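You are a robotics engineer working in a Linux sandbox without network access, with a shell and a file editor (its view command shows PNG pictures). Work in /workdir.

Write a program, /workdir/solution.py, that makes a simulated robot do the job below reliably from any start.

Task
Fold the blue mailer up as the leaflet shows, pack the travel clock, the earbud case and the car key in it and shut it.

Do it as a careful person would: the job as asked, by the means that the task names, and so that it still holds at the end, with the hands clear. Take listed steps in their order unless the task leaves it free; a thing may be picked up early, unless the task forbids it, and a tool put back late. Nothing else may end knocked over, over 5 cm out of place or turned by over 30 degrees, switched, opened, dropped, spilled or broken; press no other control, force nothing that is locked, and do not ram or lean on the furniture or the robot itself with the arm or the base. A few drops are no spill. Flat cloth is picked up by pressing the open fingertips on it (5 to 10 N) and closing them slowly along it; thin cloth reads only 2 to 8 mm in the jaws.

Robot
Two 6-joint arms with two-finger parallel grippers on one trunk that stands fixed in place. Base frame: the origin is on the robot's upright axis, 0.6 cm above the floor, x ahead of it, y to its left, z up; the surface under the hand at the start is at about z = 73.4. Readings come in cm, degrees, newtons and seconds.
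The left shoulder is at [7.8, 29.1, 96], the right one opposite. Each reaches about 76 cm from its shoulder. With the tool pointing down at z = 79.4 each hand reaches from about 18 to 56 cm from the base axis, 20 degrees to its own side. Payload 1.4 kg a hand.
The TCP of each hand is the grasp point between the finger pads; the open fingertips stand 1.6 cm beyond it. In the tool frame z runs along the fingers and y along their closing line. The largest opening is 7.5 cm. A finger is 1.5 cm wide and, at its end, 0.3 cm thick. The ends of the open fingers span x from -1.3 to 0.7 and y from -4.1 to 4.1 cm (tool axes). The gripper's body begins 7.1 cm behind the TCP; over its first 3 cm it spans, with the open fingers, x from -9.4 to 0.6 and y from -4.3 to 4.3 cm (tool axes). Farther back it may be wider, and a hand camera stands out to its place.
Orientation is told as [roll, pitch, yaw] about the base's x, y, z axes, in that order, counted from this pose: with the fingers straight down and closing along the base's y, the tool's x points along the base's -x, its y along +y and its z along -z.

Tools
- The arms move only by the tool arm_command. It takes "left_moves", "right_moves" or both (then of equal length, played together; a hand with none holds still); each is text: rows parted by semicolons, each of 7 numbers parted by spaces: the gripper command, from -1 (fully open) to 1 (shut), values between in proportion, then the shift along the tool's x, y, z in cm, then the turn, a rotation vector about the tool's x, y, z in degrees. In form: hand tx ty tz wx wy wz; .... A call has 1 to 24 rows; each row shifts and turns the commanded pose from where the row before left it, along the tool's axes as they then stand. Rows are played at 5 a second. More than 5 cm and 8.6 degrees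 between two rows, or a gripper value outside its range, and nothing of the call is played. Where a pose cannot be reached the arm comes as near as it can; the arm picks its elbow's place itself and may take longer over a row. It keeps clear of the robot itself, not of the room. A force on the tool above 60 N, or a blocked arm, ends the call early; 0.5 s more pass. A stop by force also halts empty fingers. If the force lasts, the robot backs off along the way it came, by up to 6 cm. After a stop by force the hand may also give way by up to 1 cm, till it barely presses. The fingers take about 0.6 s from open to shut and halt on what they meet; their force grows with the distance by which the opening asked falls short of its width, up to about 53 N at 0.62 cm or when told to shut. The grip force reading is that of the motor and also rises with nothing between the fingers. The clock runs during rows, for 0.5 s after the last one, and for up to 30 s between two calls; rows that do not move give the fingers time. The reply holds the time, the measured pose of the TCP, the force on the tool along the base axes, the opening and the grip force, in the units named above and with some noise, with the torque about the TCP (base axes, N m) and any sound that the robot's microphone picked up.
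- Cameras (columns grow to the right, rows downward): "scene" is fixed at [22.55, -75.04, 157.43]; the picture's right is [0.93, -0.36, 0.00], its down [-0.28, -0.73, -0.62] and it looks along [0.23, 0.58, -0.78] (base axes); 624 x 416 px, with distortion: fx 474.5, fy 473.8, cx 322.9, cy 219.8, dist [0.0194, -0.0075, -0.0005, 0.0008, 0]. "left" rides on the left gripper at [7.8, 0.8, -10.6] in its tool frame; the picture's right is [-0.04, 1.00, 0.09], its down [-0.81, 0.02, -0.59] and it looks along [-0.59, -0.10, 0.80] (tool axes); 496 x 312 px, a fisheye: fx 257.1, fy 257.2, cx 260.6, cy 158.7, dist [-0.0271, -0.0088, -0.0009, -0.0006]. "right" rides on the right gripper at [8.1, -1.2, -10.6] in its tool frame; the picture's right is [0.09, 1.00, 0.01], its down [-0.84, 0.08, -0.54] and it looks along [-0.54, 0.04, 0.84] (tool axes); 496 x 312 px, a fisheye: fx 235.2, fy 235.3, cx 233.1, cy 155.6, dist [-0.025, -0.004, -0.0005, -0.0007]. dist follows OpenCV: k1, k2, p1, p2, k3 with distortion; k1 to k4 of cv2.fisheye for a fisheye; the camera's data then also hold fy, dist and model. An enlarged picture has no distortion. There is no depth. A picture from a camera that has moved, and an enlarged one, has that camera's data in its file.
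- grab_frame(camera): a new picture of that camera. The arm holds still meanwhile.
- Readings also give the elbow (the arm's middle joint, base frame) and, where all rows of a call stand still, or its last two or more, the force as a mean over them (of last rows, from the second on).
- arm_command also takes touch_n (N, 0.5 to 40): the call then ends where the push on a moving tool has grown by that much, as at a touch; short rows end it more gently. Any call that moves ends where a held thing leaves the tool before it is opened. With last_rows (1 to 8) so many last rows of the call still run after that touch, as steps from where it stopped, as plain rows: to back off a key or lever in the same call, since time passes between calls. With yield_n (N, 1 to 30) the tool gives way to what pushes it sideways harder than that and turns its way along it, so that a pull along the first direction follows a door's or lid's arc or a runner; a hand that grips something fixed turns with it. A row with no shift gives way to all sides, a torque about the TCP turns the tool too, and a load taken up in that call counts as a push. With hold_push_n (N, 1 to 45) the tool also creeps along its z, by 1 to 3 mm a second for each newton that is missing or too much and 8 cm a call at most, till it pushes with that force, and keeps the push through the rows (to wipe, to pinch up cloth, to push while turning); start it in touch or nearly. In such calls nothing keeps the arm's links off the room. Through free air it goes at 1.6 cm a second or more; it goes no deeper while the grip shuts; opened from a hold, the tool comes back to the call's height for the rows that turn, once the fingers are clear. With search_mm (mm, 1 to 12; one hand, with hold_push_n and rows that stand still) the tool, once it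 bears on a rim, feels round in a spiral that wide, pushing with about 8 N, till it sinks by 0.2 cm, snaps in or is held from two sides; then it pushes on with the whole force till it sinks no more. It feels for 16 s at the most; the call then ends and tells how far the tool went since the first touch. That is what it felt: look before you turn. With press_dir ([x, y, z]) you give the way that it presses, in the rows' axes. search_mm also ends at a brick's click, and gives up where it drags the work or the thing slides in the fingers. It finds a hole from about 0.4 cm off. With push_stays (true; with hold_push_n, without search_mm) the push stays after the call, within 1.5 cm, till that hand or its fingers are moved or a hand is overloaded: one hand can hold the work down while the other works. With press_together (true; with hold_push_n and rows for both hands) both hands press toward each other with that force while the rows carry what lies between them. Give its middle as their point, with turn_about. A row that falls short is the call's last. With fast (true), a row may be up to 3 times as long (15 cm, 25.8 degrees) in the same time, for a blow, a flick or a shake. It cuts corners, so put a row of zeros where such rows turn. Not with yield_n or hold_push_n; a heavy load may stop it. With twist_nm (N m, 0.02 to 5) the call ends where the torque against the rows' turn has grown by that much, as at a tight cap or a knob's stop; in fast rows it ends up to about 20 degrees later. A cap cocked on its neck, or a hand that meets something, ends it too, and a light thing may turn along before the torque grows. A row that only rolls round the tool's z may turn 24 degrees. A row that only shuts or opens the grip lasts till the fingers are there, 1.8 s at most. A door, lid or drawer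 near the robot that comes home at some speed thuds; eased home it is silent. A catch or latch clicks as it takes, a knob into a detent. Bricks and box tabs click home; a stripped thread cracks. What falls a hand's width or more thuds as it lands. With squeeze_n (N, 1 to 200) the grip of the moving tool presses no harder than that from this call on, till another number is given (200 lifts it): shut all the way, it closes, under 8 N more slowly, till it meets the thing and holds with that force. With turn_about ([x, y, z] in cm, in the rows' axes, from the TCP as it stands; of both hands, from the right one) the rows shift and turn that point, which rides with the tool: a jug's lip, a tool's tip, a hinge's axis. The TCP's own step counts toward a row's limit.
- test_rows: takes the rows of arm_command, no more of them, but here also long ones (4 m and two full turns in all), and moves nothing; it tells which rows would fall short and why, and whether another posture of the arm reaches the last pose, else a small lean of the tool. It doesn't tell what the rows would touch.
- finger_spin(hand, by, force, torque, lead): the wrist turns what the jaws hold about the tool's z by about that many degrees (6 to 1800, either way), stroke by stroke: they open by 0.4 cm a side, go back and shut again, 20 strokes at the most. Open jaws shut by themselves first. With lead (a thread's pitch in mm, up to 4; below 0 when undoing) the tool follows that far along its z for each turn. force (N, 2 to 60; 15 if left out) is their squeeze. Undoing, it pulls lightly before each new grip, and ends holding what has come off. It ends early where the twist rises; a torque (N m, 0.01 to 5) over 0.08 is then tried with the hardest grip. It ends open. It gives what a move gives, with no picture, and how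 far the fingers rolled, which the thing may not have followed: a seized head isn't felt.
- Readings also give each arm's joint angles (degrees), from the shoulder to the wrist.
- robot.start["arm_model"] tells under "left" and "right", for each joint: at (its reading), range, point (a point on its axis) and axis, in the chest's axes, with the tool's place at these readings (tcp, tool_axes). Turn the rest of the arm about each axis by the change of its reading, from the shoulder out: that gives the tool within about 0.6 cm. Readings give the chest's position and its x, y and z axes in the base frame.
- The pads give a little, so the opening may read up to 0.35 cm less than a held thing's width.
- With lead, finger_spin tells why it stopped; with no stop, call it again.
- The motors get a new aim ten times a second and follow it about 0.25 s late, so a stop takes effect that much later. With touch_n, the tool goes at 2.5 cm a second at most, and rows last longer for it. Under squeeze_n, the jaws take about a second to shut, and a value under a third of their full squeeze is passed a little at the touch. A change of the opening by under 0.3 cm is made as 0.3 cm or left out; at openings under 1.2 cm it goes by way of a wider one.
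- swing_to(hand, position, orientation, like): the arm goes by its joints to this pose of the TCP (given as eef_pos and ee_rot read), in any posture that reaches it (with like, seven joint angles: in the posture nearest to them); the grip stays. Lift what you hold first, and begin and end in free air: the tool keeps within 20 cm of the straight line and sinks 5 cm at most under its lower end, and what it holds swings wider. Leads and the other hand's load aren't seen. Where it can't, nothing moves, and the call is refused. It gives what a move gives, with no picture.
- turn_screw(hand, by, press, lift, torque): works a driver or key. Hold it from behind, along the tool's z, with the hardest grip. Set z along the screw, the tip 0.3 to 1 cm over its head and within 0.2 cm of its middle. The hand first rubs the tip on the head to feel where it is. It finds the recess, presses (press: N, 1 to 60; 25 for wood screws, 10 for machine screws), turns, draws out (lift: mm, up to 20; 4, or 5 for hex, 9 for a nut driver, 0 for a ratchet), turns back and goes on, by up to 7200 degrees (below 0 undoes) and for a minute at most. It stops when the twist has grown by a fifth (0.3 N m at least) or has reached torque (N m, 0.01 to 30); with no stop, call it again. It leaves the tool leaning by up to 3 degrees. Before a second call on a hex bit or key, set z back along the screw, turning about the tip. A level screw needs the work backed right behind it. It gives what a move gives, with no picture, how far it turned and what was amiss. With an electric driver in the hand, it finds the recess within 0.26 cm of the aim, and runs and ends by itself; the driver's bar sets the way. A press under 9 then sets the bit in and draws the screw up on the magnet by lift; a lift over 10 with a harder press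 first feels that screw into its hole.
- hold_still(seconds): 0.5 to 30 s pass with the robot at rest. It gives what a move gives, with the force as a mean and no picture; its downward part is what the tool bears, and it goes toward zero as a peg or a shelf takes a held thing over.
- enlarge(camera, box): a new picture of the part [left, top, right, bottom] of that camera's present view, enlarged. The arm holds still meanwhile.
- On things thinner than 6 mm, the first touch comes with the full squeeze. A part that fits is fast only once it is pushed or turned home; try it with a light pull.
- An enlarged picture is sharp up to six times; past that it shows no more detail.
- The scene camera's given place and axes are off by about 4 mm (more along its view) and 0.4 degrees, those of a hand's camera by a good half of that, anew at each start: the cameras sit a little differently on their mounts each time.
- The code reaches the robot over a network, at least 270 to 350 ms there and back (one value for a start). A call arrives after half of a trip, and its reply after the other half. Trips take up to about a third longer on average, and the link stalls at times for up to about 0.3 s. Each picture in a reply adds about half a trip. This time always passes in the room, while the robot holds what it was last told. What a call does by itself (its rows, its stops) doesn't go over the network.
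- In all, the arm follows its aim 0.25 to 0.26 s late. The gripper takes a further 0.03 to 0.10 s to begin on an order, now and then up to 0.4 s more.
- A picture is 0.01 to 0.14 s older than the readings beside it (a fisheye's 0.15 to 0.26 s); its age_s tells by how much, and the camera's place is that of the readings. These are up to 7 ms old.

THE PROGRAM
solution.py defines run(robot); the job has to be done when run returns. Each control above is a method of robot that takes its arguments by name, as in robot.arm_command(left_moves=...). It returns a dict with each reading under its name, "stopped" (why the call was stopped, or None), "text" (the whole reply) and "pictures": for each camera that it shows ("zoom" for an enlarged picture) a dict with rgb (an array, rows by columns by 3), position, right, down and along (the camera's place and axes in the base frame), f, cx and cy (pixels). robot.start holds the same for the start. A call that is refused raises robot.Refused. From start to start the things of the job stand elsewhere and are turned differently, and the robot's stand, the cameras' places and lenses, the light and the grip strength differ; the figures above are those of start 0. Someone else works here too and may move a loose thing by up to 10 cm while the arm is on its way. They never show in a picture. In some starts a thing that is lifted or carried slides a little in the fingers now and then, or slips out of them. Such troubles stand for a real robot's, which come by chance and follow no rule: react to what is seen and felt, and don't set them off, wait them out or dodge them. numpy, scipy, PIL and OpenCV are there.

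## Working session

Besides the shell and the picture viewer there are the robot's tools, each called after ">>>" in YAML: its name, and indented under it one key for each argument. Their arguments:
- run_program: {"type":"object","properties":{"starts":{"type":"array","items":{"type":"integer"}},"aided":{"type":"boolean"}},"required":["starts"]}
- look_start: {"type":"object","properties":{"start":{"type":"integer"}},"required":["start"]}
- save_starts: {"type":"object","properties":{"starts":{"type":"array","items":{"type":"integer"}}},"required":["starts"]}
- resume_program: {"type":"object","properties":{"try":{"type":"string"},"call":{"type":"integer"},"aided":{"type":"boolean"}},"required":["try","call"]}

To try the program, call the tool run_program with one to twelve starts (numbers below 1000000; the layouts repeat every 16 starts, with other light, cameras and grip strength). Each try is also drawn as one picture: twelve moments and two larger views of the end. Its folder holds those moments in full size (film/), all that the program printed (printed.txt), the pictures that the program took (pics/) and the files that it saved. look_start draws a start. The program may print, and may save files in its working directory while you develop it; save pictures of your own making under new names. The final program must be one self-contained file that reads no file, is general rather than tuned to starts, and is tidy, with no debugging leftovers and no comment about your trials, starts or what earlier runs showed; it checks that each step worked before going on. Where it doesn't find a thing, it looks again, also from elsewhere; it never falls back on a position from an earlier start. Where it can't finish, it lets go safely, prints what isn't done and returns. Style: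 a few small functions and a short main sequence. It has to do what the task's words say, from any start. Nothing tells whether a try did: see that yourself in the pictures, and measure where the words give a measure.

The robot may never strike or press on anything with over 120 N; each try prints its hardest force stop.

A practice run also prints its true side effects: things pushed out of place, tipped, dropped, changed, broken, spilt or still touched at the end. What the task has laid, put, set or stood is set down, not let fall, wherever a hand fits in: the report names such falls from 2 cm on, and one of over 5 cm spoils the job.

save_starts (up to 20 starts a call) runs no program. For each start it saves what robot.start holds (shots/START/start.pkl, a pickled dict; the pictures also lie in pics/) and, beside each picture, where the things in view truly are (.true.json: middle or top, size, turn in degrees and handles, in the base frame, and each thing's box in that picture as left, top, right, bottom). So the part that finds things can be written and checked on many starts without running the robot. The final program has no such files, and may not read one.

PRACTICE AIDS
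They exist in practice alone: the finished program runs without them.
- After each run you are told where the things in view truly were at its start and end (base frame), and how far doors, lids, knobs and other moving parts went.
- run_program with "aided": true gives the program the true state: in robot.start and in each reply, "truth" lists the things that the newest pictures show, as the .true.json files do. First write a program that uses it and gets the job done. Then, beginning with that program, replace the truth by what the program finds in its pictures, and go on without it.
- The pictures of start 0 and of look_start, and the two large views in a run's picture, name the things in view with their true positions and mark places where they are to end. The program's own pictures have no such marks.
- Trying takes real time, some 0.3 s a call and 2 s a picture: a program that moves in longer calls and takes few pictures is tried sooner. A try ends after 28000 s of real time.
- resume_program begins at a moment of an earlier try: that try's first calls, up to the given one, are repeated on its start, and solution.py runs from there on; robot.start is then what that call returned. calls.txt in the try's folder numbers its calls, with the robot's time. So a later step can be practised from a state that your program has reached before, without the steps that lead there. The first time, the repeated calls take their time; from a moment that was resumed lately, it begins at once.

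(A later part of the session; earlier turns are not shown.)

View /workdir/pics/a.png

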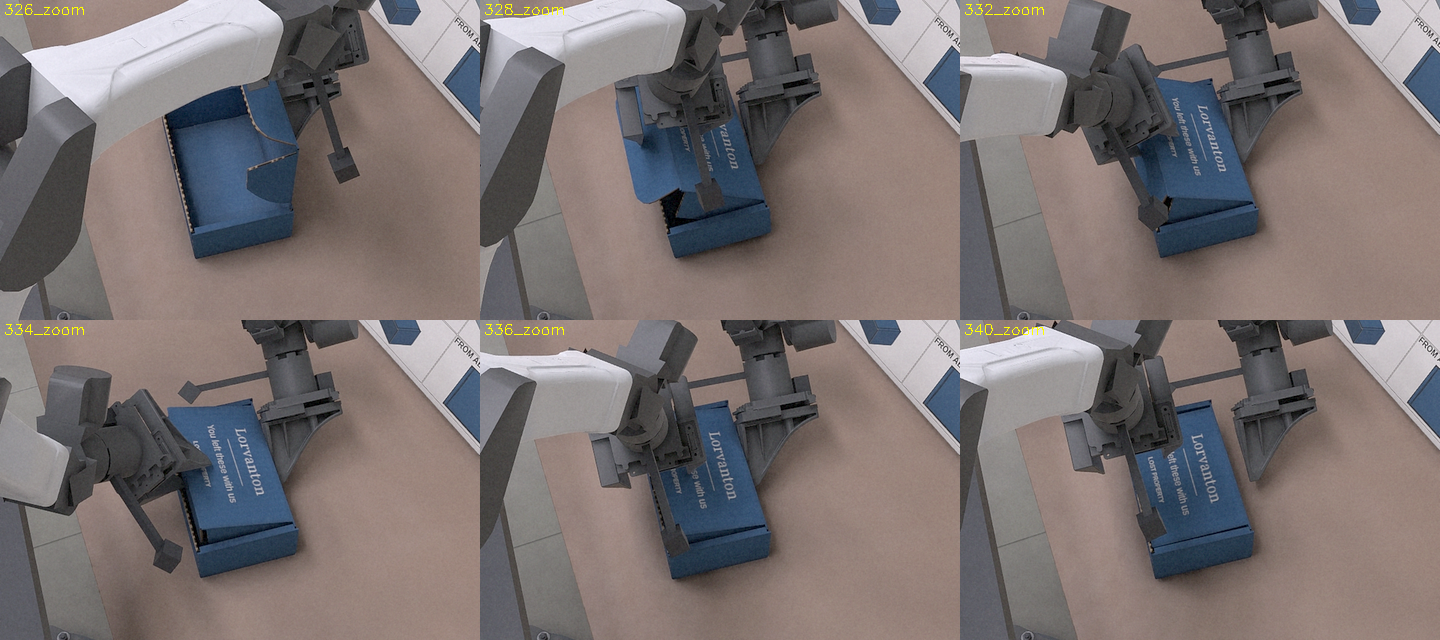

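```bash
cd /workdir; ls; ls dev; wc -l dev/*.py; cat dev/kin.py; cat dev/th8.py; cat dev/h2.py
```

```text
dev
pics
runs
shots
solution.py
start0
base0.py
dry.py
e1.py
e2.py
exp.py
fitflat.py
h2.py
kin.py
mk.sh
mock.py
model.py
mont.py
ops.py
opt.py
phys.py
sim.py
t.py
th8.py
util.py
   35 dev/base0.py
   21 dev/dry.py
   19 dev/e1.py
   24 dev/e2.py
   75 dev/exp.py
   26 dev/fitflat.py
  102 dev/h2.py
   77 dev/kin.py
    9 dev/mock.py
   84 dev/model.py
   10 dev/mont.py
  308 dev/ops.py
   32 dev/opt.py
   71 dev/phys.py
   53 dev/sim.py
   13 dev/t.py
    1 dev/th8.py
   44 dev/util.py
 1004 total
import numpy as np, pickle, cv2
from scipy.spatial.transform import Rotation as Rot
from scipy.optimize import least_squares
HANDS = ('left', 'right')
DOWN = np.diag([-1., 1, -1])
MIR = np.diag([1., -1, 1, 1])
LO = np.array([-148, -88, 22, -88, 2, -118.]); HI = np.array([173, 118, 175, 88, 178, 118.])
def mk(p, R=np.eye(3)):
    T = np.eye(4); T[:3, :3] = R; T[:3, 3] = p; return T
def rv(w): return cv2.Rodrigues(np.radians(np.asarray(w, float)))[0]
def vr(R): return Rot.from_matrix(R).as_rotvec(degrees=True)
def rot(ax, d): return Rot.from_euler(ax, d, degrees=True).as_matrix()
def about(p, w):
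    R = rv(w); return mk(p - R @ np.asarray(p, float), R)
def inv(T): return np.linalg.inv(T)
def unit(v): return np.asarray(v, float) / np.linalg.norm(v)
def app(T, p): return np.asarray(p, float) @ T[:3, :3].T + T[:3, 3]
def read_pose(r, h): return mk(r[h + '_eef_pos'], rot('xyz', r[h + '_ee_rot']) @ DOWN)
def ik(h, T):
    if h == 'right': T = MIR @ T @ MIR
    x, z = T[:3, 0], T[:3, 2]
    w = T[:3, 3] - 16.63 * z - 4.39 * x - [6, 30, 96]
    a = np.arctan2(w[1], w[0]); out = np.array([np.cos(a), np.sin(a), 0]); side = np.array([-out[1], out[0], 0])
    pitch = np.arctan2(z @ out, z[2]) % (2 * np.pi)
    ax5 = -out * np.cos(pitch) + [0, 0, np.sin(pitch)]
    r, up = w @ out - 2 - 7.4 * np.sin(pitch), w[2] - 7.4 * np.cos(pitch)
    c = (r * r + up * up - 26.4 ** 2 - 25.22 ** 2) / (2 * 26.4 * 25.22)
    bend = np.arccos(np.clip(c, -1, 1)) - max(c - 1, 0)
    q2 = np.arctan2(r, up) - np.arctan2(25.22 * np.sin(bend), 26.4 + 25.22 * np.cos(bend)); q3 = bend + np.arctan2(6, 24.5)
    return np.degrees([-a, q2, q3, pitch - q2 - q3, np.arccos(np.clip(-z @ side, -1, 1)), np.arctan2(-ax5 @ T[:3, 1], -ax5 @ x)])
def margin(h, T):
    q = ik(h, T); return min((q - LO).min(), (HI - q).min())
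REST = np.array([0, 0, 90, 90, 90, 0.])
AXES = np.array([[0, 0, -1], [0, 1, 0], [0, 1, 0], [0, 1, 0], [1, 0, 0], [0, 0, 1.]])
PIV = np.array([[6, 30, 96], [8, 30, 96], [8, 30, 122.4], [32.5, 30, 128.4], [32.5, 30, 121], [32.5, 30, 121]])
MASS = [(0, (6, 30, 96)), (1.4, (8, 30, 109)), (1., (20, 30, 127)), (.45, (35, 30, 122)), (.4, (32.5, 30, 118)), (.6, (32, 30, 113))]
def fk(h, q):
    T = np.eye(4); ax = []; pv = []; cm = []
    for a, p, d, (m, c) in zip(AXES, PIV, q - REST, MASS):
        T = T @ about(p, a * d); ax.append(T[:3, :3] @ a); pv.append(app(T, p)); cm.append(m * np.r_[app(T, c), 1])
    cm = np.cumsum(np.array(cm)[::-1], 0)[::-1]; lever = cm[:, :3] - cm[:, 3:] * pv; ax = np.array(ax)
    load = .0981 * (lever[:, 0] * ax[:, 1] - lever[:, 1] * ax[:, 0])
    T = T @ mk([28.11, 30, 104.37], DOWN)
    return (MIR @ T @ MIR if h == 'right' else T), load
def true_pose(h, T, th):
    q = ik(h, T); F, load = fk(h, q)
    return mk(th[12:15]) @ about([30, 0, 80], th[15:18]) @ fk(h, q + th[:6] + th[6:12] * load)[0] @ inv(F) @ T
def interp(A, B, s): return mk(A[:3, 3] + s * (B[:3, 3] - A[:3, 3]), A[:3, :3] @ rv(s * vr(A[:3, :3].T @ B[:3, :3])))
def diff(A, B): return np.r_[B[:3, 3] - A[:3, 3], vr(B[:3, :3] @ A[:3, :3].T)]
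KP = np.array([206, 226, 257, 11, 11, 8.4])
def loaded(h, T, F, at=(-.3, 0, 1.6)):
    if not np.any(F): return T
    F = np.r_[F, 0, 0, 0][:6]; q = ik(h, T); A = fk(h, q)[0]; E = mk(at)
    J = np.array([diff(A @ E, fk(h, q + .1 * d)[0] @ E) for d in np.eye(6)]) * 10 * ([.573] * 3 + [1] * 3)
    return fk(h, q + np.degrees(J @ F / KP))[0] @ inv(A) @ T
def _balls():
    tool = [(-.3, 0, 1, .7), (-1.5, 0, -1.5, 2), (-2, 0, -4.5, 3), (-6.5, 0, -5.5, 3), (-1.5, 2.3, -7.6, 2.6), (-1.5, -2.3, -7.6, 2.6), (-7.4, 2.3, -7.8, 2.7), (-7.4, -2.3, -7.8, 2.7), (-4.4, 0, -11, 3.2), (3, .5, -12, 1), (8.4, 1, -11.7, 1.8)]
    B = [(5, 28.11 - x, 30 + y, 104.37 - z, r) for x, y, z, r in tool] + [(4, 32.5, 30, 121, 3.8), (3, 39.3, 30, 121, 4.), (3, 32.5, 30, 128.4, 4.2)]
    return np.array(B + [(2, x, 30, 128.4, 3.6) for x in (12, 17, 22, 27)])
BALLS = _balls()
def balls(h, T):
    A = np.eye(4); L = []
    for a, p, d in zip(AXES, PIV, ik(h, T) - REST): A = A @ about(p, a * d); L.append(A)
    L = np.array(L)[BALLS[:, 0].astype(int)]
    return (np.einsum('nij,nj->ni', L[:, :3, :3], BALLS[:, 1:4]) + L[:, :3, 3]) * [1, 1 if h == 'left' else -1, 1]
def chest(P):
    a = np.linalg.norm(np.maximum(np.abs(P - [3, 0, 81.5]) - [14, 41, 3.5], 0), axis=1)
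    b = np.hypot(np.maximum(np.hypot(P[:, 0] - 6, np.abs(P[:, 1]) - 30) - 5.5, 0), np.maximum(P[:, 2] - 100, 0))
    return (np.minimum(a, b) - BALLS[:, 4]).min()
def apart(P, Q): return (np.linalg.norm(P[:, None] - Q, axis=2) - BALLS[:, 4] - BALLS[:, 4:]).min()
def eased(h, T, need=3):
    for _ in range(20):
        m = margin(h, T)
        if m >= need: break
        tip = app(T, [-.3, 0, 1.6]); g = np.array([margin(h, about(tip, w) @ T) - m for w in np.eye(3) * .2]) / .2
        T = about(tip, unit(g) * min(1.5, (need + .2 - m) / np.linalg.norm(g))) @ T
    return T
TH={'left': [-0.647, 1.701, -1.911, 5.244, -0.149, 0.443, -0.0, 0.031, -0.001, 0.537, 0.412, 0.126, 1.315, -0.039, 0.278, -0.459, -1.577, -0.519, -0.181, 0.233, 0.208, -0.223, -0.029, -0.022], 'right': [-0.52, 0.116, 0.594, -2.825, -2.673, -0.147, -0.0, 0.095, -0.063, 0.259, 0.645, 0.315, -0.649, -0.223, 0.673, 0.312, -1.601, -0.366, -0.049, -0.13, -0.147, 0.005, -0.204, 0.008]}
LOG = []
np.set_printoptions(suppress=True, linewidth=200, precision=2)
PIVOTS={'back wall':(0,5.9),'front wall':(0,-5.9),'left outer wall':(-9.83,0),'right outer wall':(9.83,0)}
SHORT={'front wall':'F','back wall':'B','lid':'lid','tuck flap':'flap'}
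for n in('left','right'): SHORT.update({n+' front ear':n[0]+'fe',n+' back ear':n[0]+'be',n+' outer wall':n[0]+'o',n+' wall top':n[0]+'t',n+' inner wall':n[0]+'i',n+' lid wing':n[0]+'w'})
FLIP = np.diag([-1., 1, 1, 1])
def cs(a): return np.array([np.cos(np.radians(a)), np.sin(np.radians(a))])
def key(p, lean=(0, 0), head=-90, gap=0, finger=0, tip=(-.3, 1.6), held=None):
    R = rv([-lean[1], lean[0], 0]) @ rot('z', head + 180) @ DOWN
    return mk(p, R) @ mk([-tip[0], -finger * (gap if held is None else held) / 2, -tip[1]]), gap
class Counted:
    def __init__(s, r): s.r = r; s.start = r.start; s.n = 0
    def __getattr__(s, k):
        def f(**a): s.n += 1; return getattr(s.r, k)(**a)
        return f
STATES = {}
class X:
    bias = {}
    def settle(s, say=None, **K):
        for c, k in K.items():
            h = s.hand(c); s.bias[h] = s.bias.get(h, 0) + diff(read_pose(s.r, h), s.tocmd(h, s.M @ (FLIP @ k[0] @ MIR if s.flip else k[0])))
        s.go(**K, wait=1, say=say)
    def __init__(s, robot, th=None):
        s.real = not isinstance(getattr(robot, '__dict__', {}).get('frames'), list); s.robot = robot = Counted(robot)
        if RESUME and s.real: s.__dict__.update(pickle.loads(RESUME)); robot.n = s.n; return
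        s.r = robot.start if 'left_eef_pos' in robot.start else robot.hold_still(seconds=.5)
        s.cmd = {h: read_pose(s.r, h) for h in HANDS}; s.gap = {h: float(np.clip(s.r[h + '_finger_gap'], 0, 7.5)) for h in HANDS}
        s.th = {h: np.array(TH[h]) * s.real for h in HANDS}
        s.cam = robot.grab_frame(camera='scene')['pictures']['scene']; s.M = None; s.z = 73.5; s.flip = False; s.ang = {}
    def look(s, tag='', size=110, at=(0, 2, 4), cams=(), keep=False):
        T = {}; M0 = s.M
        if s.M is None: rs = [s.robot.grab_frame(camera='scene')]
        else:
            c = s.cam; d = app(s.M, np.array(at) * [-1 if s.flip else 1, 1, 1]) - c['position']; x = c['cx'] + c['f'] * (d @ c['right']) / (d @ c['along']); y = c['cy'] + c['f'] * (d @ c['down']) / (d @ c['along'])
            rs = [s.robot.enlarge(camera='scene', box=[x - size, y - size / 1.5, x + size, y + size / 1.5])]
        rs += [s.robot.grab_frame(camera=s.hand(c)) for c in cams]
        for r in rs:
            for t in r['truth']: T[t['name']] = t
        if 'blue mailer' in T:
            m = T['blue mailer']; A = [(0, 0)]; B = [m['centre'][:2]]; yaw = m['yaw']
            for n, p in PIVOTS.items():
                if 'blue mailer ' + n in T: A.append(p); B.append(T['blue mailer ' + n]['pivot'][:2])
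            A = np.array(A) @ [1, 1j]; B = np.array(B) @ [1, 1j]
            r = np.sum((B - B.mean()) * np.conj(A - A.mean())) + 40 * np.exp(1j * np.radians(yaw)); r /= abs(r); c = B.mean() - r * A.mean()
            s.M = mk([c.real, c.imag, s.z], rot('z', np.degrees(np.angle(r))))
            print('LOOK', tag, s.M[:2, 3], m['centre'][2], '%.1f' % np.degrees(np.angle(r)), 'tilt', m['tilt'], end=' ')
        else: print('LOOK', tag, end=' ')
        if keep: s.M = M0
        s.T = T; ang = {SHORT[n[12:]]: t['now'] for n, t in T.items() if 'now' in t}
        ch = {k: v for k, v in sorted(ang.items()) if abs(v - s.ang.get(k, 0)) > .9}; s.ang.update(ch)
        s.n = s.robot.n; print(' '.join('%s=%.0f' % kv for kv in ch.items()), '#%d' % s.n)
        if s.real:
            s.cam.pop('rgb', 0); s.r = {k: v for k, v in s.r.items() if k not in ('pictures', 'truth', 'text')}
            STATES[s.n] = pickle.dumps({k: v for k, v in s.__dict__.items() if k not in ('robot', 'T')}); pickle.dump(STATES, open('states.pkl', 'wb'))
    def hand(s, c): return HANDS[(c[0] == 'r') != s.flip]
    def tocmd(s, h, W):
        C = W
        for _ in range(3): C = C @ inv(true_pose(h, C, s.th[h])) @ W
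        return C
    def now(s, c):
        h = s.hand(c); T = inv(s.M) @ true_pose(h, read_pose(s.r, h), s.th[h]); return FLIP @ T @ MIR if s.flip else T
    def rows(s, h, path, step, turn, M):
        A, g0 = s.cmd[h], s.gap[h]; out = []
        for B, g, *F in path:
            F = np.r_[F[0] if F else [0, 0, 0], 0, 0, 0][:6] * ([-1, 1, 1, 1, -1, -1] if s.flip else 1)
            B = loaded(h, s.tocmd(h, M @ (FLIP @ B @ MIR if s.flip else B)), (F.reshape(2, 3) @ M[:3, :3].T).ravel()); b = s.bias.get(h, np.zeros(6)); B = mk(B[:3, 3] + b[:3], rv(b[3:]) @ B[:3, :3]); e = diff(A, B); n = max(1, int(np.ceil(max(np.linalg.norm(e[:3]) / step, np.linalg.norm(e[3:]) / turn))))
            out += [(interp(A, B, (k + 1) / n), g0 + (g - g0) * (k + 1) / n) for k in range(n)]; A, g0 = B, g
        E = [(eased(h, T), g) for T, g in out]; e = max(np.linalg.norm(diff(a[0], b[0])[3:]) for a, b in zip(E, out)); out = E
        if e > 0.1: print('   eased', h, '%.1f' % e)
        m = min((margin(h, T), i, ik(h, T).round().tolist()) for i, (T, _) in enumerate(out))
        if m[0] < 3: print('   margin', h, '%.1f' % m[0], m[1:], len(out))
        if m[0] < 0: raise Exception('unreachable')
        return out
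    def go(s, l=None, r=None, step=3, turn=8, wait=0, say=None, M=None, **k):
        P = {s.hand(c): p for c, p in (('l', l), ('r', r)) if p is not None}
        R = {h: s.rows(h, p if isinstance(p, list) else [p], step, turn, s.M if M is None else M) for h, p in P.items()}
        n = max(map(len, R.values())) + wait
        for h in R: R[h] += [R[h][-1]] * (n - len(R[h]))
        P = [[balls(h, R[h][i][0] if h in R else read_pose(s.r, h)) for h in HANDS] for i in range(n)]; c = min(chest(b) for p in P for b in p), min(apart(*p) for p in P)
        if min(c) < 1.5: print('   CLEAR chest %.1f arms %.1f' % c)
        for i in range(0, n, 24):
            a = {}
            for h in R:
                t = []
                for T, g in R[h][i:i + 24]:
                    D = inv(s.cmd[h]) @ T; t.append(' '.join('%.4f' % v for v in [np.clip(1 - g / 3.75, -1, 1), *D[:3, 3], *vr(D[:3, :3])])); s.cmd[h] = T; s.gap[h] = g
                a[h + '_moves'] = '; '.join(t)
            s.r = r = s.robot.arm_command(**a, **k)
            LOG.append([(h, s.cmd[h], read_pose(r, h), r[h + '_ft_force'], r[h + '_torque']) for h in HANDS]); s.real and pickle.dump(LOG, open('log.pkl', 'wb'))
            extra = [l for l in r['text'].split('\n') if l and not l.startswith(('clock', 'left_', 'right_', 'chest', 'left joints', 'right joints', 'stops so', 'stopped in'))]
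            if extra or r['stopped']: print('   !!', r['stopped'], extra)
            if 'out of reach' in r['text'] or 'passed its limit' in (r['stopped'] or ''): raise Exception('short')
            if r['stopped']:
                for h in R: s.cmd[h] = read_pose(r, h)
                break
        if say:
            for c in 'lr':
                h = s.hand(c)
                if h in R: print('  ', say, c, 'tip', app(s.now(c), [-.3, 0, 1.6]), 'lag', diff(s.cmd[h], read_pose(r, h)).round(1), 'F', r[h + '_ft_force'], 'T', r[h + '_torque'], 'gap', r[h + '_finger_gap'], r[h + '_grip_force'])
        return r
    def park(s, hands='lr'):
        s.go(**{c: key([24 if c == 'r' else -24, 0, 18], gap=s.gap[s.hand(c)]) for c in hands}, M=mk([32, 0, s.z], rot('z', -90)), step=4.5)
```

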